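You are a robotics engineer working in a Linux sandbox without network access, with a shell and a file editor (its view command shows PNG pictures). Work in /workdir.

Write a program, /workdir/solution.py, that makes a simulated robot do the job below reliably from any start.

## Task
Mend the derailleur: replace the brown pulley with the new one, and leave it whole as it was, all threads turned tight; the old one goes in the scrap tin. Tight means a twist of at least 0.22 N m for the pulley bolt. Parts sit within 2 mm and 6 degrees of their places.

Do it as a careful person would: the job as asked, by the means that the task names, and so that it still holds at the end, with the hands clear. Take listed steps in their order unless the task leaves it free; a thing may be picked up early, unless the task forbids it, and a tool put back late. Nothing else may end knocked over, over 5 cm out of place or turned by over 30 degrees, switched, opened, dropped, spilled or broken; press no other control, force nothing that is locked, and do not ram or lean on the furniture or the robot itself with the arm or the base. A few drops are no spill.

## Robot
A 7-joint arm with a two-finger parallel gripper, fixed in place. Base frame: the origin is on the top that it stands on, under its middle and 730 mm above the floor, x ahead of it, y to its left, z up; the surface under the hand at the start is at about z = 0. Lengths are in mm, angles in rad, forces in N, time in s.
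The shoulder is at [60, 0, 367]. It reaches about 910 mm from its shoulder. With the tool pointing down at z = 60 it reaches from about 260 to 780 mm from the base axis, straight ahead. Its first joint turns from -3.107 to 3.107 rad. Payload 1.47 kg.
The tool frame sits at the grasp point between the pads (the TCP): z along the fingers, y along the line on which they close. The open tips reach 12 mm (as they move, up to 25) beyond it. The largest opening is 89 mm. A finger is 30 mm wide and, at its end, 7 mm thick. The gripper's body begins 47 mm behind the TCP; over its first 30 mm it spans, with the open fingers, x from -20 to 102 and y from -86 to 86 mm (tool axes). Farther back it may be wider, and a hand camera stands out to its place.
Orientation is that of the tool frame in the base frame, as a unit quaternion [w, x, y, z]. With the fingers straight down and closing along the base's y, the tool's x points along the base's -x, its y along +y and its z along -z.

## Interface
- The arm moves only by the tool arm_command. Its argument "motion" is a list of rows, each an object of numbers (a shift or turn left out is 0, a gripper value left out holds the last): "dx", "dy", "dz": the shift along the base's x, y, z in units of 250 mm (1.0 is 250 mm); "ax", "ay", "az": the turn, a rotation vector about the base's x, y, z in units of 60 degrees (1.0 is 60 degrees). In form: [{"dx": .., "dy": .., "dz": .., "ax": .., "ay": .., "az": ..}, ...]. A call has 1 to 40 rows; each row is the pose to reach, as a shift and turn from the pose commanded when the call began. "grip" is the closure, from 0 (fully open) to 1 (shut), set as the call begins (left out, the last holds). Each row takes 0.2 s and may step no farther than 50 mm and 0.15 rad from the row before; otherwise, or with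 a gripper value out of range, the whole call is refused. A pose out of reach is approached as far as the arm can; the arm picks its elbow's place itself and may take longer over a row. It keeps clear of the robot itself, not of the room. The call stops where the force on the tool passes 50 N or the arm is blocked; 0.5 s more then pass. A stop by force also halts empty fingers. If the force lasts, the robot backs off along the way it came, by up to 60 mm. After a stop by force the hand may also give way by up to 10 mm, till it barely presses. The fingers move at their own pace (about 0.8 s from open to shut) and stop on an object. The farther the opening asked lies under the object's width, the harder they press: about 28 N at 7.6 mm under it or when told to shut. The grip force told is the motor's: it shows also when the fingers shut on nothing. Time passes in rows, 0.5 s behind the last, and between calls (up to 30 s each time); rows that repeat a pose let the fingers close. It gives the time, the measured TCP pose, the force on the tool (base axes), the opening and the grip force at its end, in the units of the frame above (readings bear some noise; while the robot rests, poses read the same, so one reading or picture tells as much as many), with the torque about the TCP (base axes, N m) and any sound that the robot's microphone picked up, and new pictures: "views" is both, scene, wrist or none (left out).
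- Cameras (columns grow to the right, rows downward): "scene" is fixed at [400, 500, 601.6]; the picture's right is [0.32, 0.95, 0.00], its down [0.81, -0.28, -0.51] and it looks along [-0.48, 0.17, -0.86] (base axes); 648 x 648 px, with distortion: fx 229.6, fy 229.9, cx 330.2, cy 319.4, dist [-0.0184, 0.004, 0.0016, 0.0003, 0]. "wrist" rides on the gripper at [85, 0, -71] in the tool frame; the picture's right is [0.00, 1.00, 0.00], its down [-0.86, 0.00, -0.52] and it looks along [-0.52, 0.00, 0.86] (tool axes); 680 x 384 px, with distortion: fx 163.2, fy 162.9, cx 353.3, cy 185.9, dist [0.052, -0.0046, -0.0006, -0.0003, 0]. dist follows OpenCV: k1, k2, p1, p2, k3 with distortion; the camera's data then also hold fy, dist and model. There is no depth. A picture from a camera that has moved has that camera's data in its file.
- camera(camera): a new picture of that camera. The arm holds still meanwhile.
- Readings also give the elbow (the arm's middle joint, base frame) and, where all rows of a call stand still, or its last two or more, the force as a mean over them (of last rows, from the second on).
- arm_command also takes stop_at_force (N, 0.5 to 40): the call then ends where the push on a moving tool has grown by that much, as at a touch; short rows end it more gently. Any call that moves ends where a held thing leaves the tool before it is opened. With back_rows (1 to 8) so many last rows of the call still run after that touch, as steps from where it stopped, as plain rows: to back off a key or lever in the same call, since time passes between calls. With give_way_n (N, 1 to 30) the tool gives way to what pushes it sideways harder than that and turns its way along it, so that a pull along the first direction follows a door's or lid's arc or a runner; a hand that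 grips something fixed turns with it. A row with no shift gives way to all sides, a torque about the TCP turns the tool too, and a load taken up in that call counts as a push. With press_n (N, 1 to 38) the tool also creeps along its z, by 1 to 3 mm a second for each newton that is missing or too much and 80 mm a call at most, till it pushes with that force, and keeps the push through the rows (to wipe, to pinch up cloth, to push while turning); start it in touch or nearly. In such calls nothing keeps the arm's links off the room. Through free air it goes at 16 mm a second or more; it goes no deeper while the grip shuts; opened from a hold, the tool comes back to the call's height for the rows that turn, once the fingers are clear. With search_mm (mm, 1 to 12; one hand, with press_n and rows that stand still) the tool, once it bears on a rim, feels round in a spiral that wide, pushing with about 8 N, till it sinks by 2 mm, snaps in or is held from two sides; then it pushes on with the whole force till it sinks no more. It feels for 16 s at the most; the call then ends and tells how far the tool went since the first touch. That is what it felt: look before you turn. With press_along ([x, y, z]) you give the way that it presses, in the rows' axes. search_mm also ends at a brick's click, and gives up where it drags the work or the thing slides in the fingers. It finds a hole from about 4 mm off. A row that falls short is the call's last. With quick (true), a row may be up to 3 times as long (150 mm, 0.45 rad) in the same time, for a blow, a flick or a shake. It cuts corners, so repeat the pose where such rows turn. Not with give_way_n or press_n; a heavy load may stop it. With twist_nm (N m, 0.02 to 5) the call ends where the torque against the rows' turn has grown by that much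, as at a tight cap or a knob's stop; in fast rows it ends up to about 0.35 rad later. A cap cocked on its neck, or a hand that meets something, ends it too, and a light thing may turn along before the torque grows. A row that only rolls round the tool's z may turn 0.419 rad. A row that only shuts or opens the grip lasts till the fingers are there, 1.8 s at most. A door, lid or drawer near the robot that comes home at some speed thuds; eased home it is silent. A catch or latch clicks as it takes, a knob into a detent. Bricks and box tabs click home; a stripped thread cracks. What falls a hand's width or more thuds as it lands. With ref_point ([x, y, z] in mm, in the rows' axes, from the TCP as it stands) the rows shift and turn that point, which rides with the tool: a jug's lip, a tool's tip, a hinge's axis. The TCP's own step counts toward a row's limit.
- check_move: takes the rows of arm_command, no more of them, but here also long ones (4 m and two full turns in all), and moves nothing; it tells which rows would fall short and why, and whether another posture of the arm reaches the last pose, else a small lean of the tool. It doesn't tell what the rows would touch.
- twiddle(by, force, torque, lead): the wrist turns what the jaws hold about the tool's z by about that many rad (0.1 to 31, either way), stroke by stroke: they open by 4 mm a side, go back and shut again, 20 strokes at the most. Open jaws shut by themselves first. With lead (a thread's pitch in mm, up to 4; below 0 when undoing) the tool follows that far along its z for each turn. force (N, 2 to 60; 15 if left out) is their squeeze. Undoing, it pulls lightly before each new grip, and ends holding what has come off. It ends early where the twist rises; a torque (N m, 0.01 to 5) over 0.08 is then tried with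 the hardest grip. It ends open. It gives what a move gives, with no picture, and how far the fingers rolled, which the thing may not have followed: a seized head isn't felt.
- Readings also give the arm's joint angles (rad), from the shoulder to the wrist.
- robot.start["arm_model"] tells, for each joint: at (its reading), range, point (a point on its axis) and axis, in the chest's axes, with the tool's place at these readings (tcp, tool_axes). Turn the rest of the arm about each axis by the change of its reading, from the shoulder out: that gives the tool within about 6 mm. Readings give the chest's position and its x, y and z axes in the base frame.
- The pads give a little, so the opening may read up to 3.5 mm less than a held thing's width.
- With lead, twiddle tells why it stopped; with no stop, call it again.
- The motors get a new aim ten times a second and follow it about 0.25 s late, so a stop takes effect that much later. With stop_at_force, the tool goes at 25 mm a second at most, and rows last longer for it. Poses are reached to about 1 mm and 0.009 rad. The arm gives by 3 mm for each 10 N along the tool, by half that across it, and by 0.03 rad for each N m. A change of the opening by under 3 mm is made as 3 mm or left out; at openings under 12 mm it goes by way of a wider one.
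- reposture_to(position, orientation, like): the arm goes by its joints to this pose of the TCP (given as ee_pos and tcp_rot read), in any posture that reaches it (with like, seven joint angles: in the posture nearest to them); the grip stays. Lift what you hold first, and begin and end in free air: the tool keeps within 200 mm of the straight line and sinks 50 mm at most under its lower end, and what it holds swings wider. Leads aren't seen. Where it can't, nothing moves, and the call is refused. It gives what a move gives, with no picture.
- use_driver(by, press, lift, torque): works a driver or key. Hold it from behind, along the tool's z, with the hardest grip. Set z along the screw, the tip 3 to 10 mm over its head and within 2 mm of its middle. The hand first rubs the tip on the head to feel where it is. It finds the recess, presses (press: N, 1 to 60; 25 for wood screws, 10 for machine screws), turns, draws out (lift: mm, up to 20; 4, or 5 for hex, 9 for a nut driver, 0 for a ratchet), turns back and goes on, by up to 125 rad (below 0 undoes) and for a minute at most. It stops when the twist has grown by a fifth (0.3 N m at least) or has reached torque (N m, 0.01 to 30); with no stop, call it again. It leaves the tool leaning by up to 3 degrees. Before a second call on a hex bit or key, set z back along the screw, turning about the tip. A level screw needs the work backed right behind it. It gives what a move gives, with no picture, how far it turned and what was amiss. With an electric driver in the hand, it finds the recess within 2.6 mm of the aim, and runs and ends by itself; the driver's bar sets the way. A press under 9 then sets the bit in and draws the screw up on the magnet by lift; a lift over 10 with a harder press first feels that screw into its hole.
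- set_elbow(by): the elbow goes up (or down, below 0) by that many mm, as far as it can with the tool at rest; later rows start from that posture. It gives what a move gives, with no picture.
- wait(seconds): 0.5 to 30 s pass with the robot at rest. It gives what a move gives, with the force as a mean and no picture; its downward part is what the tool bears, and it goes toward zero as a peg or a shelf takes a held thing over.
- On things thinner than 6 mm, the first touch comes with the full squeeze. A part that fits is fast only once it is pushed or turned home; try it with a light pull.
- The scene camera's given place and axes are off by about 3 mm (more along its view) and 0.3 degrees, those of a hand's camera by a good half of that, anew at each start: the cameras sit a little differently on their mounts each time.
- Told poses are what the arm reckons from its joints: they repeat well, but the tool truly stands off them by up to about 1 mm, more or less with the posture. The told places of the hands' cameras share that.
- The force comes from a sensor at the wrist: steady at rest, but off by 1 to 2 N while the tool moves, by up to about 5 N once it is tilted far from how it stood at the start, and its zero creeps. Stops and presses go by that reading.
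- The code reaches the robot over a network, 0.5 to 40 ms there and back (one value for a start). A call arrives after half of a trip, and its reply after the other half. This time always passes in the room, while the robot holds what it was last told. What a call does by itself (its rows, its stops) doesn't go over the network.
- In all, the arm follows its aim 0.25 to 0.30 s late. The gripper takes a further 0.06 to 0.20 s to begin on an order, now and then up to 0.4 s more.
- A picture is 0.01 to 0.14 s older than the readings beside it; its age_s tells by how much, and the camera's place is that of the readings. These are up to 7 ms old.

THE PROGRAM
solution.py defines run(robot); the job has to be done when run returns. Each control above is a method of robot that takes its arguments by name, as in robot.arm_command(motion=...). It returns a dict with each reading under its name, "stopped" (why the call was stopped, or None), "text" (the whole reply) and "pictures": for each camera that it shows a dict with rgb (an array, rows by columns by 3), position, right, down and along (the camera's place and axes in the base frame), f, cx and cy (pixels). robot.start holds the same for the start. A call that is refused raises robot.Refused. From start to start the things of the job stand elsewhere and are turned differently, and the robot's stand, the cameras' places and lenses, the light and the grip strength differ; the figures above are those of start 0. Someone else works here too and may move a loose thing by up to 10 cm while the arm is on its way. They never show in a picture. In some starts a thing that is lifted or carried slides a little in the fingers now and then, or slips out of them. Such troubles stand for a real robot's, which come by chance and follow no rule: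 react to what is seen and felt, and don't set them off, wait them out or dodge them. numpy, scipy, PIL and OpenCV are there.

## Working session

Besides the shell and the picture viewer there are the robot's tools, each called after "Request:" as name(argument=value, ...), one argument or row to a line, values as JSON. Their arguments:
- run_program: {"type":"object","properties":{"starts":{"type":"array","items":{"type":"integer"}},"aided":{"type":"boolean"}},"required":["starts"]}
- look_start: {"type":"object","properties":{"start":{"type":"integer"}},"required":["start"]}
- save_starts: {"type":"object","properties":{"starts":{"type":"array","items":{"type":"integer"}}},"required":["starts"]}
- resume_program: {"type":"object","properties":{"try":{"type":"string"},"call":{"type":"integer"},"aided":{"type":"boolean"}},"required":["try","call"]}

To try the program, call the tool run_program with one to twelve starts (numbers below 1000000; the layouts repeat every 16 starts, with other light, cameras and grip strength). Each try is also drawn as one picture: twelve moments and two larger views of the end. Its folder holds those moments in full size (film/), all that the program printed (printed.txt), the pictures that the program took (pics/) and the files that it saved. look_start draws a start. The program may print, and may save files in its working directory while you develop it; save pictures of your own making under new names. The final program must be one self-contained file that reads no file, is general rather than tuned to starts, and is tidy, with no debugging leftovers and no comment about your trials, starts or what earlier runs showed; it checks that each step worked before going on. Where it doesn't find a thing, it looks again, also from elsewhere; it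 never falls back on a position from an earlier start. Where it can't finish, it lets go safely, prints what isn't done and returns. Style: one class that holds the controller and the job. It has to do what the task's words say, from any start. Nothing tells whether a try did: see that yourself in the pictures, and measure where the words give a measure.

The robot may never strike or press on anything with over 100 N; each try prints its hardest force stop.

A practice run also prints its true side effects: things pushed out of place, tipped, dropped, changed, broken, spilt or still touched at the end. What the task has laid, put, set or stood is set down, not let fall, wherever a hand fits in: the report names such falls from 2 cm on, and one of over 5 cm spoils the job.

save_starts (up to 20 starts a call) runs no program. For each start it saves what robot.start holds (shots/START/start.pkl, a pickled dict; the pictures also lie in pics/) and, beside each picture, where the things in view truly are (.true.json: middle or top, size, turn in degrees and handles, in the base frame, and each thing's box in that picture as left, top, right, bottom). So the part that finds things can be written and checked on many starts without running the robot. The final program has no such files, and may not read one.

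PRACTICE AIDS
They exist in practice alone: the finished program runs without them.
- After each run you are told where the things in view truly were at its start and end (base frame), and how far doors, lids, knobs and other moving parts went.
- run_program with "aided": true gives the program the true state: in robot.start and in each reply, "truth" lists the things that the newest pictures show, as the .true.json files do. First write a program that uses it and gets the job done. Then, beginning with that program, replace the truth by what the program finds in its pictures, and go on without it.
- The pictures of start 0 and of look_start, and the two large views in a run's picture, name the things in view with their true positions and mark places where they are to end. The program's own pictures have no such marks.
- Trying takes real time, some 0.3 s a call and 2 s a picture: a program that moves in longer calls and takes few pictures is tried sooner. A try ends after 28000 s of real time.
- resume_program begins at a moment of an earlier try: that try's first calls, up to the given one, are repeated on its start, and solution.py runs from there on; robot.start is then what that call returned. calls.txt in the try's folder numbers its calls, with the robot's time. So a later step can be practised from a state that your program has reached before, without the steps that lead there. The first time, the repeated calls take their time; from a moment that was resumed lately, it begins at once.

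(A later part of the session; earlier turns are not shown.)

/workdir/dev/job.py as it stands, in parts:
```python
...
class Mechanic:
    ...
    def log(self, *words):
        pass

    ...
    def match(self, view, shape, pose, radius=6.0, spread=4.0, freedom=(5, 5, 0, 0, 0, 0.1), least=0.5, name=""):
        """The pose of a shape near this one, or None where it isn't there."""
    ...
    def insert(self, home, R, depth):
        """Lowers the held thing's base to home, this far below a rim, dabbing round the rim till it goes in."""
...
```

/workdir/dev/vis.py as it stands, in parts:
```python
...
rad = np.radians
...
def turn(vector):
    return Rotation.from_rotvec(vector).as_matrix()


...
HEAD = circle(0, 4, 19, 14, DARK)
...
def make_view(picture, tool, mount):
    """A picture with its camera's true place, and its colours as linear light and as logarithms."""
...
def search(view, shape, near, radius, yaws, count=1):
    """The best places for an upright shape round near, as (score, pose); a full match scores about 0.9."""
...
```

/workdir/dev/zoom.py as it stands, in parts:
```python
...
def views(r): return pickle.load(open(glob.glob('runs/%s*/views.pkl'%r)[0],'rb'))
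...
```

```bash
cd /workdir; cat dev/vis.py; cat dev/debug.py; cat dev/build.sh; cat dev/exp.py
```

```text
import cv2
import numpy as np
from scipy.spatial.transform import Rotation

X, Y, Z = np.eye(3)
rad = np.radians
norm = np.linalg.norm


# Geometry. A pose is a pair (position, rotation matrix) in the base frame.

def unit(a):
    return a / np.maximum(norm(a, axis=-1, keepdims=True), 1e-9)


def turn(vector):
    return Rotation.from_rotvec(vector).as_matrix()


def rotvec(matrix):
    return Rotation.from_matrix(matrix).as_rotvec()


def wrap(angle, period=2 * np.pi):
    return (angle + period / 2) % period - period / 2


def heading(R):
    return np.arctan2(R[1, 0], R[0, 0])


def down(yaw):
    """The tool pointing straight down with its x along this heading."""
    return turn(yaw * Z) @ np.diag([1.0, -1.0, -1.0])


def spot(pose, x=0.0, y=0.0, z=0.0):
    return pose[0] + pose[1] @ [x, y, z]


# Outlines. Each row is a point on the rim of an upright prism: x, y, top, its outward normal (3),
# the bottom (seen instead of the top on the camera's side) and the tint (3) that fades outward.

ANY, DARK = np.zeros(3), np.full(3, -0.58)
BLUE, RED, GREEN = np.array([-0.75, 0, 0.75]), np.array([0.75, -0.75, 0]), np.array([-0.45, 0.85, -0.4])
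YELLOW, BROWN = np.array([0.45, 0.35, -0.8]), np.array([0.75, 0, -0.75])


def outline(xy, normals, top, bottom, tint):
    n = np.ones((len(xy), 1))
    return np.hstack([xy, n * top, unit(np.array(normals, float)), n * 0, n * bottom, n * tint, n * 0])


def rounded(shape, radius):
    return shape + radius * np.eye(11)[10]


def circle(x, radius, top, bottom, tint, arc=(0, 360)):
    n = max(5, int(radius * rad(arc[1] - arc[0]) / 1.2))
    angles = rad(arc[0] + (np.arange(n) + 0.5) / n * (arc[1] - arc[0]))
    rays = np.column_stack([np.cos(angles), np.sin(angles)])
    return outline([x, 0] + radius * rays, rays, top, bottom, tint)


def line(a, b, top, bottom, tint):
    a, b = np.array(a, float), np.array(b, float)
    n = max(4, int(norm(b - a) / 2.5))
    points = a + np.outer((np.arange(n) + 0.5) / n, b - a)
    return outline(points, np.tile((b - a)[::-1] * [1, -1], (n, 1)), top, bottom, tint)


def rectangle(x0, x1, y0, y1, top, bottom, tint, corner=3):
    sides = (((x0 + corner, y0), (x1 - corner, y0)), ((x1, y0 + corner), (x1, y1 - corner)),
             ((x1 - corner, y1), (x0 + corner, y1)), ((x0, y1 - corner), (x0, y0 + corner)))
    return np.vstack([line(a, b, top, bottom, tint) for a, b in sides])


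def teeth(tint):
    """The rim of an eleven-tooth pulley."""
    phase, radius, slant = np.array([(-0.16, 21.2, -50), (0.16, 21.2, 50), (0.33, 19.3, 28), (0.5, 18.8, 0),
                                     (0.67, 19.3, -28)]).T
    angles = ((np.arange(11)[:, None] + phase) * TOOTH).ravel()
    facing = angles + np.tile(rad(slant), 11)
    return outline(np.tile(radius, 11)[:, None] * np.column_stack([np.cos(angles), np.sin(angles)]),
                   np.column_stack([np.cos(facing), np.sin(facing)]), 5.6, 4.5, tint)


def flanks(radius, low, high):
    """The sides of a dark rod as the hand's camera sees it in the hand."""
    return np.vstack([outline([[0, side * radius]], [[0, side]], z, z, DARK)
                      for z in np.linspace(low, high, 5) for side in (-1, 1)])


def shifted(shape, x=0.0, z=0.0):
    return shape + [x, 0, z, 0, 0, 0, z, 0, 0, 0, 0]


TOOTH = 2 * np.pi / 11
BOARD, SEAT, PLATE_SEAT, AXLE = 9.0, 64.0, 70.0, 34.0
BOLT_TIGHT, BOLT_LOOSE, HEAD_TOP, PITCH = 61.0, 64.4, 80.0, 0.8
STAND = rectangle(-115, 65, -40, 75, 19, 15, BLUE)
PLATE_RIM = np.vstack([circle(AXLE, 14, 5, 5, ANY, (-130, 130)), circle(-AXLE, 14, 5, 5, ANY, (50, 310)),
                       line((20, 9), (-20, 9), 5, np.nan, ANY), line((-20, -9), (20, -9), 5, np.nan, ANY)])
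PLATE = np.vstack([PLATE_RIM] + [circle(x, 2.3, 5, 5, DARK) for x in (AXLE, -AXLE)] * 2)
HEAD = circle(0, 4, 19, 14, DARK)
SEATED_PLATE = shifted(PLATE_RIM, z=PLATE_SEAT)
CAGE = np.vstack([SEATED_PLATE, shifted(HEAD, AXLE, BOLT_TIGHT), shifted(HEAD, -AXLE, BOLT_TIGHT)])
EMPTY_SEAT = circle(AXLE, 17, SEAT, SEAT - 1, -BLUE, (-140, 140))
HUBS = np.vstack([circle(AXLE, 8, 71.8, 71, -RED), circle(-AXLE, 8, 71.8, 71.8, -DARK)])
NEW_PULLEY = np.vstack([teeth(RED), circle(0, 8, 7.8, 6, -RED)])
OLD_PULLEY = np.vstack([teeth(BROWN), circle(0, 8, 7.8, 6, -BROWN)])
HANDLE = rounded(rectangle(-30, 30, -4, 4, 86, 76, YELLOW, 1), 4)
FALLEN_KEY = np.vstack([rounded(rectangle(-5, 5, -30, 30, 12, 4, YELLOW, 1), 4),
                        line((25, -2.6), (75, -2.6), 7, 7, DARK), line((75, 2.6), (25, 2.6), 7, 7, DARK)])
FALLEN_BOLT = np.vstack([line((-2, -4), (2, -4), 4.3, 4.3, DARK), line((2, 4), (-2, 4), 4.3, 4.3, DARK),
                         line((-2.7, 2), (-2.7, -2), 7, 1.5, DARK), line((16.3, -1), (16.3, 1), 3.5, 1, DARK),
                         *[line((5, -2.1), (15, -2.1), 3, 3, DARK), line((15, 2.1), (5, 2.1), 3, 3, DARK)] * 2])
BLOCK = rectangle(-20, 20, -20, 20, 43.5, 12, BROWN)
RACK = rectangle(-39.6, 39.6, -13.6, 13.6, 19, 12, BROWN)
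TIN = rectangle(-54.5, 54.5, -42.5, 42.5, 24.5, 4.5, GREEN, 10)
HELD_BOLT = np.vstack([flanks(2.1, 2, 8)] + [circle(0, 3.6, 19, 19, DARK, (125, 235))] * 2)
HELD_PLATE = circle(AXLE, 14, 5, 5, ANY, (-130, 130))
HANDLE_END = rounded(line((30, -4), (30, 4), 86, 76, ANY), 4)
KEY_TIP = np.vstack([flanks(2.1, 1, 9), circle(0, 2.1, 0, 0, DARK, (-50, 50))])


# Pictures.

def project(view, points):
    q = (np.asarray(points, float) - view["eye"]) @ view["axes"]
    x, y = np.moveaxis(np.clip(q[..., :2] / np.maximum(q[..., 2:], 1.0), -2.6, 2.6), -1, 0)
    k1, k2, p1, p2, k3 = view["dist"]
    r2 = np.minimum(x * x + y * y, 6.5)
    gain = 1 + r2 * (k1 + r2 * (k2 + r2 * k3))
    return np.stack([view["f"] * (x * gain + 2 * p1 * x * y + p2 * (r2 + 2 * x * x)) + view["cx"],
                     view["fy"] * (y * gain + p1 * (r2 + 2 * y * y) + 2 * p2 * x * y) + view["cy"]], -1)


def inside(view, pixels):
    return np.all((pixels > 3) & (pixels < np.array(view["rgb"].shape[1::-1]) - 4), -1)


def sample(image, pixels):
    return cv2.remap(image, pixels.astype(np.float32), None, cv2.INTER_CUBIC, borderMode=cv2.BORDER_REPLICATE)


def make_view(picture, tool, mount):
    """A picture with its camera's true place, and its colours as linear light and as logarithms."""
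    level = picture["rgb"].astype(np.float32) / np.float32(np.median(picture["rgb"]))
    return dict(picture, tool=tool, eye=np.array(picture["position"]) + tool[1] @ mount,
                axes=np.array([picture["right"], picture["down"], picture["along"]]).T,
                light=cv2.GaussianBlur(level ** 2.2, (0, 0), 0.6),
                log=np.log(cv2.GaussianBlur(level, (0, 0), 0.7) + 0.15))


def reframe(view, pose):
    """The same view with its camera told in the frame of this pose."""
    return dict(view, eye=(view["eye"] - pose[0]) @ pose[1], axes=pose[1].T @ view["axes"])


def plan(view, centre, half, scale):
    """The level plane through centre as seen from above: log colours, where they are seen, and the points."""
    steps = np.arange(-half, half + 1) * scale
    points = centre + steps[None, :, None] * X + steps[:, None, None] * Y
    pixels = project(view, points)
    return sample(view["log"], pixels), inside(view, pixels), points


def silhouette(view, shape, pose):
    """The outline's points, normals and tints as this camera would see them."""
    p, R = pose
    eye, points, normals = (view["eye"] - p) @ R, shape[:, :3].copy(), shape[:, 3:6]
    near = np.sum((eye - points) * normals, 1) > 0
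    points[near, 2] = shape[near, 6]
    points += shape[:, 10:] * unit(np.cross(np.cross(Z, normals), eye - points))
    keep = np.isfinite(points[:, 2])
    return points[keep] @ R.T + p, normals[keep] @ R.T, shape[keep, 7:10]


def edge_field(log, seen, tint, blur):
    """Two maps that agree with an outline's normals where it lies on edges of this tint."""
    log = cv2.GaussianBlur(log, (0, 0), blur)
    gx, gy = (-cv2.Sobel(log, -1, *order) / 8 for order in ((1, 0), (0, 1)))
    if tint.any():
        a, b = gx @ tint, gy @ tint
        size = np.hypot(a, b)
        size = np.hypot(size, 2.5 * np.percentile(size[seen], 35) + 0.012)
    else:
        a, b = np.sum(gx * gx - gy * gy, 2), np.sum(2 * gx * gy, 2)
        size = np.sum(gx * gx + gy * gy, 2)
        size = size + (2 * np.sqrt(np.percentile(size[seen], 25)) + 0.008) ** 2
    return [(m * seen / size).astype(np.float32) for m in (a, b)]


def search(view, shape, near, radius, yaws, count=1):
    """The best places for an upright shape round near, as (score, pose); a full match scores about 0.9."""
    extent = norm(shape[:, :2], axis=1).max()
    scale = float(np.clip(max(extent / 40, radius / 170), 0.5, 2.5))
    level = near + np.median(shape[:, 2]) * Z
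    kernels = []
    for yaw in yaws:
        points, normals, tints = silhouette(view, shape, (near, turn(yaw * Z)))
        rays = points - view["eye"]
        flat = view["eye"] + rays * ((level - view["eye"])[2] / rays[:, 2:])
        kernels.append((np.rint((flat - level)[:, :2] / scale).astype(int), heading_of(normals), tints))
    k = max(np.abs(cells).max() for cells, _, _ in kernels)
    half = int(radius / scale) + 1
    log, seen, points = plan(view, level, half + k, scale)
    if seen.sum() < 50:
        return [(0.0, (near, turn(yaws[0] * Z)))]
    fields = [(tint, edge_field(log, seen, tint, 1.0)) for tint in np.unique(shape[:, 7:10], axis=0)]
    scores = np.zeros((len(yaws), 2 * half + 1, 2 * half + 1), np.float32)
    for score, (cells, angles, tints) in zip(scores, kernels):
        for tint, maps in fields:
            mine = np.all(tints == tint, 1)
            for field, wave in zip(maps, (np.cos, np.sin)):
                kernel = np.zeros((2 * k + 1, 2 * k + 1), np.float32)
                np.add.at(kernel, (cells[mine, 1] + k, cells[mine, 0] + k), wave(angles[mine] * (1 if tint.any() else 2)))
                score += cv2.matchTemplate(field, kernel, cv2.TM_CCORR) / len(cells)
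    places = points[k:-k, k:-k] + near - level
    best, found = scores.max(0), []
    for _ in range(count):
        i, j = np.unravel_index(np.argmax(best), best.shape)
        found.append((float(best[i, j]), (places[i, j], turn(yaws[np.argmax(scores[:, i, j])] * Z))))
        best[norm(places - places[i, j], axis=2) < extent] = -1
    return found


def heading_of(vectors):
    return np.arctan2(vectors[..., 1], vectors[..., 0])


def measure_edges(view, shape, pose, span):
    """For each outline point: where it is, how its pixel moves with it, the way to the nearest edge and its weight."""
    points, normals, tints = silhouette(view, shape, pose)
    at = project(view, points)
    out = unit(project(view, points + 0.2 * np.cross(pose[1][:, 2], normals)) - at)[:, ::-1] * [1, -1]
    out *= np.sign(np.sum(out * (project(view, points + 0.2 * normals) - at), 1))[:, None]
    steps = np.arange(-span - 0.75, span + 0.76, 0.25)
    coarse = span > 2
    profile = sample(view["log" if coarse else "light"], at[:, None] + steps[None, :, None] * out[:, None])
    fall, steps = profile[:, :-4] - profile[:, 4:], steps[3:-3]
    strength = np.where(tints.any(1)[:, None], np.einsum("nsc,nc->ns", fall, tints), norm(fall, axis=2))
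    before, here, after = strength[:, :-2], strength[:, 1:-1], strength[:, 2:]
    peaks = np.where((here >= before) & (here > after), np.maximum(here, 0), 0)
    pick = np.arange(len(at)), np.argmax(peaks * np.exp(-0.5 * (steps / span) ** 2), 1)
    offset = steps[pick[1]] + np.clip(0.125 * (before - after)[pick] / np.minimum((before - 2 * here + after)[pick], -1e-6), -0.2, 0.2)
    contrast = peaks[pick] * (3 if coarse else 1 / (profile.mean((1, 2)) + 0.15))
    slopes = np.column_stack([np.sum((project(view, points + 0.1 * e) - at) * out, 1) / 0.1 for e in np.eye(3)])
    return points, slopes, offset, inside(view, at) * contrast ** 2 / (contrast ** 2 + 0.15 ** 2)


def refine(views, shape, pose, freedom=(5, 5, 0, 0, 0, 0.1), spans=(3, 2, 1.5, 1.5), mount_freedom=0.0):
    """Fits a pose to the edges, within freedom along and about its own axes, and so the camera's mount if asked.

    Gives the pose, the share of the outline that lies on edges and the mount's shift."""
    p, R = pose
    prior = np.diag(1 / np.maximum(np.r_[freedom, [mount_freedom] * 3], 1e-5) ** 2)
    total = np.zeros(9)
    for span in spans:
        rows, offsets, weights = [], [], []
        for view in views:
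            tool = view["tool"][1]
            points, slopes, offset, weight = measure_edges(dict(view, eye=view["eye"] + tool @ total[6:]), shape, (p, R), span)
            rows.append(np.hstack([slopes @ R, np.cross(points - p, slopes) @ R, -slopes @ tool]))
            offsets.append(offset)
            weights.append(weight)
        A, b, w = np.vstack(rows), np.concatenate(offsets), np.concatenate(weights)
        step = np.zeros(9)
        for _ in range(6):
            trust = w / (1 + ((b - A @ step) / (0.3 * span)) ** 2) / 0.6 ** 2
            step = np.linalg.solve(A.T @ (A * trust[:, None]) + prior, A.T @ (trust * b) - prior @ total)
        p, R, total = p + R @ step[:3], R @ turn(step[3:6]), total + step
    return (p, R), float(np.mean((w > 0.3) & (np.abs(b - A @ step) < 0.7))), total[6:]


def free_place(view, wanted, axis, clearance):
    """The nearest place to wanted where the bare board lies clear on both sides of a stroke of +-axis, or None."""
    log, seen, points = plan(view, wanted, 70, 2.0)
    log = cv2.GaussianBlur(log, (0, 0), 1.5)
    hue = log - log.mean(2, keepdims=True)
    grey = seen & (norm(hue, axis=2) < 0.25)
    if not grey.any():
        return None
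    bare = (seen & (norm(hue - np.median(hue[grey], 0), axis=2) < 0.08)
            & (np.abs(log[..., 1] - np.median(log[grey, 1])) < 0.5))
    room = 2.0 * cv2.distanceTransform(np.pad(bare[1:-1, 1:-1], 1).astype(np.uint8), cv2.DIST_L2, 5)
    fits = np.all([np.roll(room, np.rint(t * axis[1::-1] / 2).astype(int), (0, 1)) > clearance
                   for t in (-1, -0.5, 0, 0.5, 1)], 0)
    return min(points[fits], key=lambda p: norm(p - wanted)) if fits.any() else None


import pickle, traceback
_out = open("log.txt", "w")
_views = []
_count = [0]
_truth = [None]


def _fmt(w):
    if isinstance(w, (float, np.floating)):
        return "%.2f" % w
    if isinstance(w, (np.ndarray, list, tuple)):
        try:
            return "[" + " ".join("%.2f" % x if abs(x) < 10 else "%.1f" % x for x in np.ravel(w)) + "]"
        except Exception:
            pass
    return str(w)


def _log(self, *words):
    print("%d/%d" % (_count[0], len(_views) - 1), *map(_fmt, words), file=_out, flush=True)


Mechanic.log = _log
_make_view = make_view


def make_view(picture, tool, mount):
    _views.append(dict(pic=picture, tool=tool, mount=mount, call=_count[0], truth=_truth[0]))
    return _make_view(picture, tool, mount)


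class _Spy:
    def __init__(self, robot):
        self._robot, self.start, self.Refused = robot, robot.start, robot.Refused

    def __getattr__(self, name):
        def call(**kw):
            _count[0] += 1
            r = getattr(self._robot, name)(**kw)
            _truth[0] = r.get("truth")
            if r.get("stopped") and name not in ("use_driver", "twiddle"):
                _log(None, "   STOP", name, r["stopped"].split(";")[0][:70], r.get("ee_pos"), r.get("force"), r.get("width"))
            extra = [l for l in r["text"].split("\n") if "sound" in l or "heard" in l]
            if extra:
                _log(None, "   SOUND", *extra)
            return r
        return call


_states = []
_RESUME = None  # RESUME


_steps, _insist, _work = Mechanic.steps, Mechanic.insist, Mechanic.work


def _logged_steps(self):
    first, steps = 0, _steps(self)
    if _RESUME:
        first, state = pickle.loads(_RESUME)
        self.__dict__.update(state)

    def logged(k, step, *arguments):
        seen = []

        def call():
            if not seen:
                seen.append(1)
                _states.append((k, _count[0], pickle.dumps((k, {a: b for a, b in self.__dict__.items() if a not in ("robot", "reply")}))))
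                self.log("=== STEP", k, step.__name__, arguments, "t", self.reply["t"])
            done = step(*arguments)
            if done and k == len(steps) - 1:
                self.log("=== END t", self.reply["t"])
            return done
        call.__name__ = step.__name__
        return call
    return [(s[0], logged(k, *s[1:])) for k, s in enumerate(steps) if k >= first]


Mechanic.steps = _logged_steps
_run = run


def run(robot):
    try:
        _run(_Spy(robot))
    except Exception:
        traceback.print_exc(file=_out)
        print(traceback.format_exc()[-300:])
    _out.flush()
    pickle.dump(_views, open("views.pkl", "wb"))
    pickle.dump(_states, open("states.pkl", "wb"))
cd /workdir; cat dev/vis.py dev/job.py dev/debug.py > solution.py; python3 -m py_compile solution.py


def _exp(self):
    self.insist(self.prepare)
    self.log("=== STEP 1 x")
    self.insist(self.take_key)
    R = down(self.cage_yaw(-1))
    cage, view = self.locate_cage(SEATED_PLATE, heading(R), back=20, side=-150)
    self.inspect_key(view)
    for end in (1, -1):
        view = self.look_from(self.tool_for(spot(cage, end * AXLE, 0, HEAD_TOP + 14), R), R)
        self.inspect_key(view, with_tip=False)
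        cage = self.match(view, SEATED_PLATE, cage, 4, 2, least=0.4, name="cage again")
        for off in ((0, 0), (0.7, 0), (-0.7, 0), (0, 0.7), (0, -0.7), (1.4, 0), (-1.4, 0), (0, 1.4), (0, -1.4), (-0.7, -0.7), (-0.7, 0.7), (0, 0)):
            head = spot(cage, end * AXLE, 0, HEAD_TOP)
            p = self.tool_for(head + R @ [*off, 0], R)
            self.move(p + 3.5 * Z, R)
            self.creep(p[2] - 5)
            touch = (self.held_pose(self.tool)[0] - head) @ R
            lever = R @ self.held[1][0]
            rows = [{"az": -3.0 * k / 60} for k in range(1, 27)]
            stopped = self.call("arm_command", motion=rows, press_n=4, press_along=[0, 0, -1], twist_nm=0.12, ref_point=lever.tolist())
            self.log("TRY", end, off, touch, (self.held_pose(self.tool)[0] - head) @ R, np.degrees(wrap(heading(self.tool[1]) - heading(R))), self.reply["force"], self.reply["moment"][2], (stopped or "")[:20])
            if stopped:
                self.roll_key(rad(6))
            self.move(self.aim[0] + 9 * Z, step=4)
        self.rise()
    self.locate_cage(SEATED_PLATE, heading(R), back=20, side=-150)


Mechanic.work = _exp
```

```bash
cd /workdir; sed -n 340,565p dev/job.py
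```

```text
        """Where the TCP must be, turned as R, for the held thing's base to be at this point."""
        return point - R @ self.held[1][0]

    def set_down(self, home, R):
        """Lowers the held thing's base to home till it bears; gives how far above home it stands."""
        p = self.tool_for(home, R)
        self.move(p + 5 * Z, R, step=12, stop_at_force=8)
        self.check_hold()
        gap = self.press(3) - p[2]
        self.log("set down", self.held[0], self.tool[0] - p, self.reply["force"])
        return gap

    def insert(self, home, R, depth):
        """Lowers the held thing's base to home, this far below a rim, dabbing round the rim till it goes in."""
        p, gaps = self.tool_for(home, R), []
        self.move(p + (depth + 4) * Z, R, step=12, stop_at_force=8)
        self.check_hold()
        for dab in range(1, 25):
            landed = self.tool[0] - p
            gaps.append((self.creep(p[2] - 2) if self.held[0] in ("bolt", "fallen key") else self.press(4)) - p[2])
            self.log("dab", self.held[0], landed[:2], self.tool[0] - p, self.reply["force"])
            if gaps[-1] < max(0.45 * depth, max(gaps) - 0.65 * depth):
                return True
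            self.move(self.aim[0] + (max(depth - gaps[-1], 0) + 3.5) * Z)
            self.move(spot((p, down(2.4 * dab)), 0.55 * np.sqrt(dab % 18)) + (max(gaps[-1], depth) + 2.5) * Z, R)
        self.move(self.aim[0] + 15 * Z)
        return False

    # The key.

    def take_key(self):
        if "key" not in self.places:
            self.recover_key()
        yaw = nearest(heading(self.places["key"][1]), np.pi, self.cage_yaw())
        key, first = self.locate("key", yaw - np.pi / 2, back=20)
        block = self.places.get("block")
        if not block or norm((block[0] - key[0])[:2]) > 5:
            block = self.match(first, BLOCK, (key[0] * [1, 1, 0], self.places["stand"][1]), 3.5, 44, name="block")
        if not block:
            return False
        self.places["block"] = block
        self.set_opening(40)
        second = self.look_from(key[0] + 125 * Z, down(yaw))
        if not self.match(second, HANDLE, key, 3, 2, name="key again"):
            return False
        key = refine([first, second], HANDLE, key, (5, 5, 0.5, 0, 0, 0.1))[0]
        handle = spot(key, z=81)
        up = unit(handle - spot(block, z=28.5))
        across = unit(np.cross(up, down(nearest(heading(key[1]), np.pi, yaw))[:, 0]))
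        R = np.column_stack([np.cross(across, up), across, up])
        self.log("key lean", up, handle)
        self.move(handle + 40 * up, R @ down(0))
        if not self.grasp("key", (handle - 81 * up, R), handle - 3 * up, R @ down(0), 16):
            return False
        del self.places["key"]
        self.move(handle + 36 * up, step=10)
        self.rise()
        return True

    def inspect_key(self, view, with_tip=True):
        """Measures how far the key has slid down in the fingers and, before a plain ground, where its tip is."""
        tip, R = self.held_pose(view["tool"])
        slides = np.arange(-8, 30, 0.5)
        ends = [silhouette(view, HANDLE_END, (tip - slide * R[:, 2], R))[0] for slide in slides]
        yellow = sample(view["log"], project(view, ends)).mean(1) @ [0, 1, -1]
        slide = slides[np.nonzero(yellow > 0.6 * yellow.max())[0][-1]]
        pose = refine([view], HANDLE_END, (tip - slide * R[:, 2], R), (0, 0, 3, 0, 0, 0), (2, 1.5))[0]
        score, seen = search(view, KEY_TIP, pose[0], 4, [heading(R)])[0]
        if with_tip and score > 0.85:
            seen = refine([view], KEY_TIP, seen, (2, 2, 0, 0, 0, 0))[0][0]
            pose = seen, turn(np.cross(R[:, 2], unit(spot(pose, z=81) - seen))) @ R
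        self.log("inspect key", score, slide)
        self.note_hold("key", pose, view["tool"], self.held[2])

    def return_key(self):
        if not self.held:
            self.insist(self.take_key)
        block, view = self.locate("block", self.cage_yaw(), back=45, side=45)
        self.inspect_key(view)
        R = turn(self.cage_yaw() * Z) @ self.held[1][1].T
        view = self.look_from(self.tool_for(spot(block, z=44 + 16), R), R)
        self.inspect_key(view, with_tip=False)
        block = self.match(view, np.vstack([BLOCK] + [circle(0, 3, 44, 44, DARK)] * 3), block, 3, 2, name="block again")
        if not block or not self.insert(spot(block, z=13), R, 31):
            return False
        self.places["key"], self.places["block"] = self.held_pose(self.tool), block
        self.release(24)
        self.rise()
        return True

    def locate_fallen_key(self, yaw):
        """The lying key's pose from two close views, with its height, in case it rests on something."""
        views = [self.locate("fallen key", yaw, back=20, side=side)[1] for side in (-40, 40)]
        key = refine(views, FALLEN_KEY, self.places["fallen key"], (8, 8, 10, 0.02, 0.2, 0.1), (5, 3, 2, 1.5, 1.5))[0]
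        self.log("fallen", key[0], np.degrees(rotvec(turn(-heading(key[1]) * Z) @ key[1])))
        return key[0], turn(heading(key[1]) * Z)

    def grip_shaft(self):
        key = self.places["fallen key"]
        yaw = nearest(heading(key[1]), np.pi, heading_of(key[0] - self.places["stand"][0]))
        key = self.locate_fallen_key(yaw)
        shaft = spot(key, 30, 0, 8)
        R = leaning(nearest(heading(key[1]), np.pi, yaw), shaft + 20 * Z, shaft + 150 * Z)
        p = shaft - (finger_reach(4) - 4.5) * R[:, 2]
        self.set_opening(20)
        self.travel(p + 15 * Z, R, stop_at_force=8)
        return self.grasp("fallen key", (spot(key, 81, 0, 8), key[1] @ turn(-np.pi / 2 * Y)), p, R, 4.2)

    def lay_key_ready(self):
        """Moves the lying key to where the leaning hand has room behind it."""
        stand = self.places["stand"]
        place = self.bare_board(40 * stand[1][:, 0], 26, ((-70, -95),))
        if not self.held:
            self.insist(self.grip_shaft)
        R = stand[1] @ turn(-np.pi / 2 * Y) @ self.held[1][1].T
        tip = spot((place, stand[1]), 50, 0, 8)
        self.travel(self.tool_for(tip + 40 * Z, R), R)
        self.set_down(tip, R)
        self.places["fallen key"] = spot((place, stand[1]), -31), stand[1]
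        self.release(20)
        return True

    def grip_handle_ends(self):
        """Takes the key that lies flat with the pads' lower corners, the hand leaning over from behind it."""
        p, R = self.locate_fallen_key(heading(self.places["fallen key"][1]))
        key, R = (np.r_[p[:2], BOARD], R), down(heading(R)) @ turn(np.pi / 4 * Y)
        p = spot(key, z=8) - R @ [-10.6, 0, finger_reach(68) - 4.5]
        self.set_opening(84)
        self.travel(p + 25 * Z, R, stop_at_force=8)
        self.log("joints", self.reply["joint angles"])
        return self.grasp("fallen key", (spot(key, 81, 0, 8), key[1] @ turn(-np.pi / 2 * Y)), p, R, 68.3)

    def stand_key_up(self):
        """Picks the key with the hand leaning one way and sets it in its block with the hand leaning the other."""
        block, _ = self.locate("block", self.cage_yaw(), back=45, side=45)
        if not self.held:
            self.insist(self.grip_handle_ends)
        R = turn(self.cage_yaw(1) * Z) @ self.held[1][1].T
        self.travel(self.tool_for(spot(block, z=44 + 16), R), R)
        self.log("joints", self.reply["joint angles"])
        if not self.insert(spot(block, z=13), R, 31):
            return False
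        self.places["key"] = spot(block, z=13), self.places["stand"][1]
        self.release(21)
        self.move(self.aim[0] + 150 * Z)
        self.cross(self.aim[0], down(self.cage_yaw()))
        return True

    def recover_key(self):
        """Gets a key that has slipped out of the fingers back into its block, unless it fell in there."""
        block, view = self.locate("block", self.cage_yaw(-1), back=20)
        key = self.match(view, HANDLE, (spot(block, z=13), self.places["stand"][1]), 8, 30, least=0.7, name="key in block")
        if key:
            self.places["key"] = key
            return
        self.survey("fallen key")
        self.insist(self.lay_key_ready)
        self.insist(self.stand_key_up)

    def seat_key(self, end):
        """Sets the key into a bolt and turns it clockwise till a light twist shows that it has taken."""
        if not self.held:
            self.insist(self.take_key)
        R = down(self.cage_yaw(-1))
        cage, view = self.locate_cage(SEATED_PLATE, heading(R), back=20, side=-150)
        self.inspect_key(view)
        if self.overhang() > 94:
            self.insist(self.return_key)
            return False
        view = self.look_from(self.tool_for(spot(cage, end * AXLE, 0, HEAD_TOP + 14), R), R)
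        self.inspect_key(view, with_tip=False)
        cage = self.match(view, SEATED_PLATE, cage, 4, 2, least=0.4, name="cage again")
        if not cage or not self.move(self.tool_for(spot(cage, end * AXLE, 0, HEAD_TOP + 5), R), R, stop_at_force=8):
            return False
        self.log("key on", spot(cage, end * AXLE), self.held_pose(self.tool)[0])
        stopped = self.call("use_driver", by=14, press=10, lift=5, torque=0.15) or ""
        self.check_hold()
        self.log("drive", self.reply["t"], self.reply.get("turned"), stopped, self.held_pose(self.tool)[0], self.reply["moment"], np.degrees(rotvec(self.tool[1] @ down(heading(self.tool[1])).T)))
        return "twist" in stopped

    def roll_key(self, angle):
        """Rolls the seated key about its tip and gives the twist against it."""
        (p, R), tip, spin = self.aim, self.held_pose(self.aim)[0], turn(angle * Z)
        self.move(tip + spin @ (p - tip), spin @ R, rest=1)
        return -np.sign(angle) * self.reply["moment"][2]

    def leave_bolt(self):
        self.log("leave", self.reply["force"], self.reply["moment"])
        self.move(self.aim[0] - 18 * self.aim[1][:, 2], step=6)
        self.rise()
        self.call("set_elbow", by=200)

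    def loosen(self, end):
        """Rolls the seated key back till the wrist has felt the bolt give."""
        twists = [0.0]
        if self.seat_key(end):
            self.press(6)
            while len(twists) < 20 and (max(twists) < 0.12 or max(twists[-3:]) > 0.07):
                twists.append(self.roll_key(rad(6)))
            self.log("twists", twists)
            self.roll_key(rad(-6))
        self.leave_bolt()
        return max(twists) >= 0.12 and twists[-1] <= 0.07

    def tighten(self, end):
        """Rolls the seated key on till the wrist feels a tight bolt, then eases off."""
        twists = [0.0]
        if self.seat_key(end):
            self.press(6)
            while len(twists) < 35 and twists[-1] < TIGHT:
                twists.append(self.roll_key(rad(-1.5)))
            self.log("twists", twists)
            self.roll_key(rad(7))
        self.leave_bolt()
        return twists[-1] >= TIGHT

    # The bolts.

    def rack_hole(self, rack, end):
        """Where the rack's hole for the bolt of this end of the cage lies along the rack."""
        return 20.0 * end * np.sign(rack[1][:, 0] @ self.places["stand"][1][:, 0])

    def bolt_hand(self, end):
        rack = self.places["rack"]
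        points = spot(self.places["stand"], end * AXLE), spot(rack, self.rack_hole(rack, end))
        return leaning(self.cage_yaw(-1), *(p + z * Z for p in points for z in (40, 150)))
```

```bash
cd /workdir; ls; ls runs 2>/dev/null | tail -5; cat dev/sum.py; cat dev/lg.sh; cat dev/zoom.py; cat dev/t18.py; cat dev/rk.sh
```

```text
__pycache__
dev
log.txt
pics
runs
shots
solution.py
start0
v
031_start64
032_start53
032_start62
032_start64
033_start64
import sys,re,glob
for f in sorted(sum((glob.glob('runs/%s*/log.txt'%a) for a in sys.argv[1:]),[])):
    out=[];n=0;last=None
    def flush():
        global n
        if n: out.append('%s%d'%(what[0].upper(),n)); n=0
    for l in open(f):
        m=re.search(r' dab (\w+)',l)
        if m: n+=1; what=m[1]; continue
        if 'STOP' in l and n: continue
        flush()
        m=re.search(r'=== STEP (\d+)',l)
        if m: out.append('/'+m[1]+':')
        m=re.search(r'grasp key .* (\S+)$',l)
        if m: last=None; F=m[1]
        m=re.search(r'hold key \[\S+ \S+ (\S+)\]',l)
        if m:
            z=float(m[1])
            if last is None: last=z
            if abs(z-last)>2.5: out.append('k%+d'%round(z-last)); last=z
        m=re.search(r'RETRY (\w+)',l)
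        if m: out.append('R('+m[1]+')')
        m=re.search(r'SLIP the (\w+)',l)
        if m: out.append('SLIP('+m[1]+')')
        m=re.search(r' inspect \[.*\] (\S+) \[(\S+) (\S+) (\S+)\]',l)
        if m and (float(m[1])<0.6 or abs(float(m[4]))>1): out.append('insp(%s,%s)'%(m[1],m[4]))
        if ' survey ' in l and len(out)>1: out.append('survey')
        if 'Traceback' in l: out.append('CRASH')
        if 'SOUND' in l: out.append(l.split('heard:')[-1].strip())
        m=re.search(r'END t (\S+)',l)
        if m: out.append('END '+m[1])
    flush()
    s=' '.join(out); s=re.sub(r'/\d+: (?=/|END)','',s)
    print(f[5:].split('/')[0],'F'+F,s[:260])
# usage: lg.sh RUN [fromstep] ; compact log
cut -c1-${W:-190} runs/$1/log.txt | awk -v s="STEP ${2:-1} " 'index($0,s){p=1} p' | grep -v "match stand\|survey\|match block\|match key\|match cage\|match rack" | awk '/inspect key/{a=$1; getline; sub(/.*hold key/,""); print a, "key", $0; next}{print}' | sed 's/the commanded pose.*//'
import sys,pickle,glob; sys.path.insert(0,'dev')
import numpy as np, cv2
def views(r): return pickle.load(open(glob.glob('runs/%s*/views.pkl'%r)[0],'rb'))
def crop(v,x=353,y=200,hx=60,hy=60,s=3,tag=''):
    im=v['pic']['rgb'][max(0,y-hy):y+hy,x-hx:x+hx]; im=cv2.resize(im,None,fx=s,fy=s,interpolation=cv2.INTER_CUBIC)
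    im=(255*np.clip(im/np.percentile(im,99),0,1)**.7).astype(np.uint8)[:,:,::-1].copy(); cv2.putText(im,tag,(3,14),0,.5,(0,255,255)); return im
def tile(ims,cols,out='v/a.png'):
    ims=list(ims)
    while len(ims)%cols: ims.append(ims[0]*0)
    cv2.imwrite(out,np.vstack([np.hstack(ims[i:i+cols]) for i in range(0,len(ims),cols)]))
if __name__=='__main__':
    V=views(sys.argv[1]); idx=[int(a) for a in sys.argv[2].split(',')]
    o=[float(a) for a in sys.argv[3:]] or [353,200,60,70,3]
    tile([crop(V[i],*map(int,o[:4]),o[4],str(i)) for i in idx],min(len(idx),max(1,int(1600/(2*o[2]*o[4])))))
import sys,time; sys.path.insert(0,'dev')
from zoom import *
from vis import *
yaws=np.arange(0,2*np.pi,rad(6))
def both(views,near,levels=(9,19,75)):
    out=[]; shape=FALLEN_BOLT
    for level in levels:
        for _,pose in search(views[0],shape,np.r_[near,level],130,yaws,5):
            s,pose=search(views[0],shape,pose[0],4,yaws)[0]
            s2=search(views[1],shape,pose[0],1.5,heading(pose[1])+rad([-3,0,3]))[0][0]
            out.append((round(min(s,s2),2),pose[0].round(0).astype(int).tolist(),round(np.degrees(heading(pose[1])))))
    return sorted(out,reverse=True)[:5]
ims=[]
for r,a,b,near,true in (('032_start53',19,20,(360,500),(379,538,21)),('032_start62',19,20,(270,610),(259,599,12)),('025_start62',39,37,(220,572),(216,568,77)),('025_start63',36,37,(270,610),(316,676,19))):
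    V=views(r); W=[make_view(V[i]['pic'],V[i]['tool'],V[i]['mount']) for i in (a,b)]
    t=time.time(); print(r,[w['eye'].round().tolist() for w in W],both(W,near),round(time.time()-t,1))
    for i,w in zip((a,b),W):
        x,y=project(w,np.array(true,float)).astype(int); ims.append(crop(V[i],int(np.clip(x,30,650)),int(np.clip(y,30,354)),30,30,3,r[4:]))
tile(ims,8)
for d in runs/$1_*; do echo "== $d"; sed -n '/dropped/,$p' $d/log.txt | grep -v "STOP arm_command stopped in row [0-9]*: the force\|match\|hold\|inspect\|bare\|key lean\|grasp key\|^  \|SOUND" | cut -c1-125 | awk '/dab/{n++; l=$0; next} n{print n" dabs: "l; n=0} {print} END{if(n)print n" dabs: "l}' | head -${N:-26}; done
```

```bash
cd /workdir; sed -n 292,342p dev/job.py; cat runs/033_start64/log.txt | grep TRY | cut -c1-170
```

```text
    def held_pose(self, tool):
        p, R = self.held[1]
        return tool[0] + tool[1] @ p, tool[1] @ R

    def note_hold(self, name, pose, tool, width):
        self.held = name, ((pose[0] - tool[0]) @ tool[1], tool[1].T @ pose[1]), width
        self.log("   hold", name, self.held[1][0], np.degrees(rotvec(self.held[1][1] @ down(0))))

    def check_hold(self):
        if self.held and abs(self.reply["width"] - self.held[2]) > 2.5:
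            name, self.held = self.held[0], None
            raise InterruptedError(f"the {name} slipped out of the fingers")

    def inspect(self, view, shape, spread=0.0):
        """Corrects where the held part sits in the fingers. Far off along the line of sight means slid down."""
        p, R = self.held_pose(view["tool"])
        own = reframe(view, (p, R))
        yaws = rad(np.arange(-spread, spread + 0.1, 2))
        slides = np.arange(0, 10, 1.5)
        scores = np.array([search(own, shape, -slide * Z, 0.4, yaws)[0][0] for slide in slides])
        slid = scores[2:].max() > scores[:2].max() + 0.05
        score, pose = search(own, shape, -Z * slid * slides[np.argmax(scores)], 0.9, yaws)[0]
        shift, spin = refine([own], shape, pose, (0.4, 0.4, 2 * slid, 0, 0, rad(spread)))[0]
        self.log("inspect", scores, score, shift)
        if score > 0.5:
            self.note_hold(self.held[0], (p + R @ shift, R @ spin), view["tool"], self.held[2])

    def grasp(self, name, pose, p, R, width):
        """Goes down round a thing from just above it and shuts the fingers; tells whether they hold it."""
        if not self.move(p, R, step=12, stop_at_force=8):
            self.log("grasp stopped", self.reply["stopped"], self.tool[0] - p)
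            return False
        before = self.tool
        self.set_opening(0)
        self.log("grasp", name, before[0] - p, self.tool[0] - p, self.reply["width"], self.reply["force"], self.reply["finger_force"])
        if abs(self.reply["width"] - width) > 1.6:
            self.set_opening(width + 14)
            return False
        self.note_hold(name, pose, self.tool, self.reply["width"])
        return True

    def release(self, gap=12.0):
        self.move(self.aim[0] + 1.1 * Z)
        self.set_opening(self.held[2] + gap)
        self.held = None

    def tool_for(self, point, R):
        """Where the TCP must be, turned as R, for the held thing's base to be at this point."""
        return point - R @ self.held[1][0]

36/9 TRY 1 [0.00 0.00] [-0.69 0.15 1.93] [-1.05 -0.96 3.63] -66.79 [-0.80 0.20 0.60] 0.06 stopped in row 24: t
41/9 TRY 1 [0.70 0.00] [0.59 -0.35 0.53] [1.69 -1.57 0.63] -78.00 [-1.10 0.30 4.50] 0.01 
45/9 TRY 1 [-0.70 0.00] [-0.66 -0.02 1.83] [-0.67 0.17 3.53] -7.77 [-0.20 0.00 0.60] 0.11 stopped in row 5: th
50/9 TRY 1 [0.00 0.70] [-0.20 0.63 1.13] [-0.76 0.31 3.53] -8.28 [-0.40 0.20 0.60] 0.15 stopped in row 5: th
55/9 TRY 1 [0.00 -0.70] [0.30 -0.98 0.63] [0.78 -1.58 0.73] -78.11 [-0.70 0.90 4.50] 0.01 
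59/9 TRY 1 [1.40 0.00] [1.72 -0.87 0.53] [2.41 -1.08 0.74] -78.22 [-0.60 1.60 3.40] 0.01 
63/9 TRY 1 [-1.40 0.00] [-1.59 -0.99 0.63] [-0.99 -0.65 2.13] -78.11 [-0.50 -0.30 2.90] 0.02 
67/9 TRY 1 [0.00 1.40] [-0.70 0.14 3.83] [-0.60 0.17 3.84] -8.03 [0.20 0.90 0.70] 0.07 stopped in row 5: th
72/9 TRY 1 [0.00 -1.40] [0.04 -1.55 0.73] [1.05 -2.64 0.82] -78.36 [-0.50 0.60 4.70] 0.00 
76/9 TRY 1 [-0.70 -0.70] [-1.38 -1.13 0.53] [-1.13 -0.40 3.53] -68.77 [-0.40 0.20 0.90] 0.14 stopped in row 25: t
81/9 TRY 1 [-0.70 0.70] [-0.83 0.45 3.73] [-0.68 0.24 3.83] -8.14 [-0.20 0.00 1.10] 0.15 stopped in row 5: th
86/9 TRY 1 [0.00 0.00] [0.32 0.01 1.33] [-0.52 -0.50 3.73] -67.96 [-0.90 0.10 0.90] 0.04 stopped in row 25: t
95/10 TRY -1 [0.00 0.00] [0.26 -0.53 0.94] [0.79 -0.68 1.44] -77.89 [-0.10 1.50 2.80] -0.01 
99/10 TRY -1 [0.70 0.00] [1.62 -0.51 1.13] [1.56 -0.30 1.34] -77.75 [0.30 1.20 3.40] 0.00 
103/10 TRY -1 [-0.70 0.00] [-0.60 -0.37 1.44] [-1.08 -0.60 4.34] -66.21 [-0.30 -0.20 0.70] 0.04 stopped in row 24: t
108/10 TRY -1 [0.00 0.70] [-0.10 0.85 1.74] [-1.02 -0.42 4.03] -66.21 [-0.70 0.10 0.80] 0.08 stopped in row 24: t
113/10 TRY -1 [0.00 -0.70] [0.47 -1.09 1.24] [0.23 -1.02 1.44] -78.22 [-0.40 0.90 3.50] 0.00 
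117/10 TRY -1 [1.40 0.00] [1.66 -0.15 1.34] [1.57 -0.54 1.24] -78.22 [0.10 1.60 3.20] 0.00 
121/10 TRY -1 [-1.40 0.00] [-0.94 -0.08 4.54] [-0.79 -0.10 4.54] -7.20 [0.30 0.50 1.00] 0.01 stopped in row 4: th
126/10 TRY -1 [0.00 1.40] [-0.14 0.69 2.04] [-1.04 -0.29 3.93] -68.43 [-0.80 0.50 1.40] 0.11 stopped in row 25: t
131/10 TRY -1 [0.00 -1.40] [0.41 -1.57 1.34] [-0.27 -1.85 1.34] -78.11 [-0.50 0.30 3.80] 0.00 
135/10 TRY -1 [-0.70 -0.70] [-1.46 -1.10 1.24] [-1.24 0.02 4.34] -68.55 [0.00 0.10 1.00] 0.13 stopped in row 25: t
140/10 TRY -1 [-0.70 0.70] [-0.30 0.65 4.33] [-0.39 0.53 4.43] -7.92 [0.20 -0.10 1.00] 0.13 stopped in row 5: th
145/10 TRY -1 [0.00 0.00] [0.16 -0.40 2.04] [-0.97 -0.17 4.44] -65.40 [0.40 0.00 0.70] 0.08 stopped in row 24: t
```

```bash
cd /workdir; grep -h "match bolt" runs/0{2,3}*/log.txt | awk '{print $4}' | sort -n | tr '\n' ' '; echo; grep -c SLIP runs/*/log.txt | grep -v ":0"; grep -h "SLIP" runs/0{0,1,2}[0-8]*/log.txt | cut -c1-110; cat > dev/t19.py <<'E'
import sys,re,glob; sys.path.insert(0,'dev')
from zoom import *
from vis import *
out=[]
for d in sorted(glob.glob('runs/02[5-8]_*'))+sorted(glob.glob('runs/032*')):
    L=open(d+'/log.txt').read().split('\n'); V=views(d[5:])
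    m=[re.match(r'\d+/(\d+) match rack \S+ \S+ \[(\S+) (\S+)\]',l) for l in L]; m=[x for x in m if x]
    row=[]
    for x in m[:4]:
        v=V[int(x[1])]; w=make_view(v['pic'],v['tool'],v['mount']); R=turn(rad(135)*Z); c=np.array([float(x[2]),float(x[3]),9.])
        row.append([round(search(w,HEAD,c+R@[s*20,0,0],3,[0])[0][0],2) for s in (1,-1)])
    print(d[5:],row)
E
python3 dev/t19.py
```

```text
0.87 0.90 0.91 0.91 0.91 0.91 0.92 0.93 0.93 0.94 0.94 0.94 0.94 0.94 0.94 0.94 0.95 0.95 0.95 0.95 0.95 0.96 0.96 0.96 0.96 0.96 0.96 0.96 0.96 0.96 0.96 0.96 0.97 
runs/016_start37/log.txt:1
runs/020_start55/log.txt:1
runs/032_start53/log.txt:1
runs/032_start62/log.txt:1
runs/032_start64/log.txt:1
29/7 SLIP the key slipped out of the fingers [194.5 497.5 196.1]
117/13 SLIP the key slipped out of the fingers [151.2 600.3 224.8]
025_start59 [[0.83, 0.83], [0.96, 0.76], [0.96, 0.97], [0.85, 0.96]]
025_start60 [[0.84, 0.8], [0.98, 0.82], [0.96, 0.97], [0.83, 0.96]]
025_start61 [[0.8, 0.71], [0.95, 0.63], [0.95, 0.93], [0.72, 0.97]]
025_start62 [[0.89, 0.86], [0.96, 0.86], [0.91, 0.93]]
025_start63 [[0.78, 0.79], [0.93, 0.79], [0.91, 0.89], [0.76, 0.9]]
025_start64 [[0.87, 0.82], [0.94, 0.86], [0.96, 0.96], [0.85, 0.96]]
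025_start65 [[0.83, 0.73], [0.96, 0.79], [0.96, 0.73], [0.94, 0.91]]
025_start66 [[0.79, 0.6], [0.97, 0.74], [0.95, 0.96], [0.8, 0.96]]
025_start67 [[0.84, 0.8], [0.89, 0.84], [0.88, 0.96], [0.91, 0.96]]
025_start68 [[0.84, 0.78], [0.95, 0.72], [0.97, 0.96], [0.8, 0.95]]
025_start70 [[0.85, 0.81], [0.96, 0.82], [0.93, 0.94], [0.81, 0.94]]
026_start62 []
027_start62 []
028_start62 [[0.89, 0.87], [0.95, 0.84], [0.96, 0.94], [0.91, 0.94]]
028_start71 [[0.83, 0.83], [0.95, 0.83], [0.95, 0.88], [0.87, 0.91]]
032_start53 [[0.83, 0.85], [0.72, 0.8], [0.69, 0.77], [0.72, 0.83]]
032_start62 [[0.91, 0.83], [0.87, 0.86], [0.89, 0.88], [0.93, 0.89]]
032_start64 [[0.85, 0.82], [0.96, 0.88]]grep: runs/00[0-8]*/log.txt: No such file or directory
```

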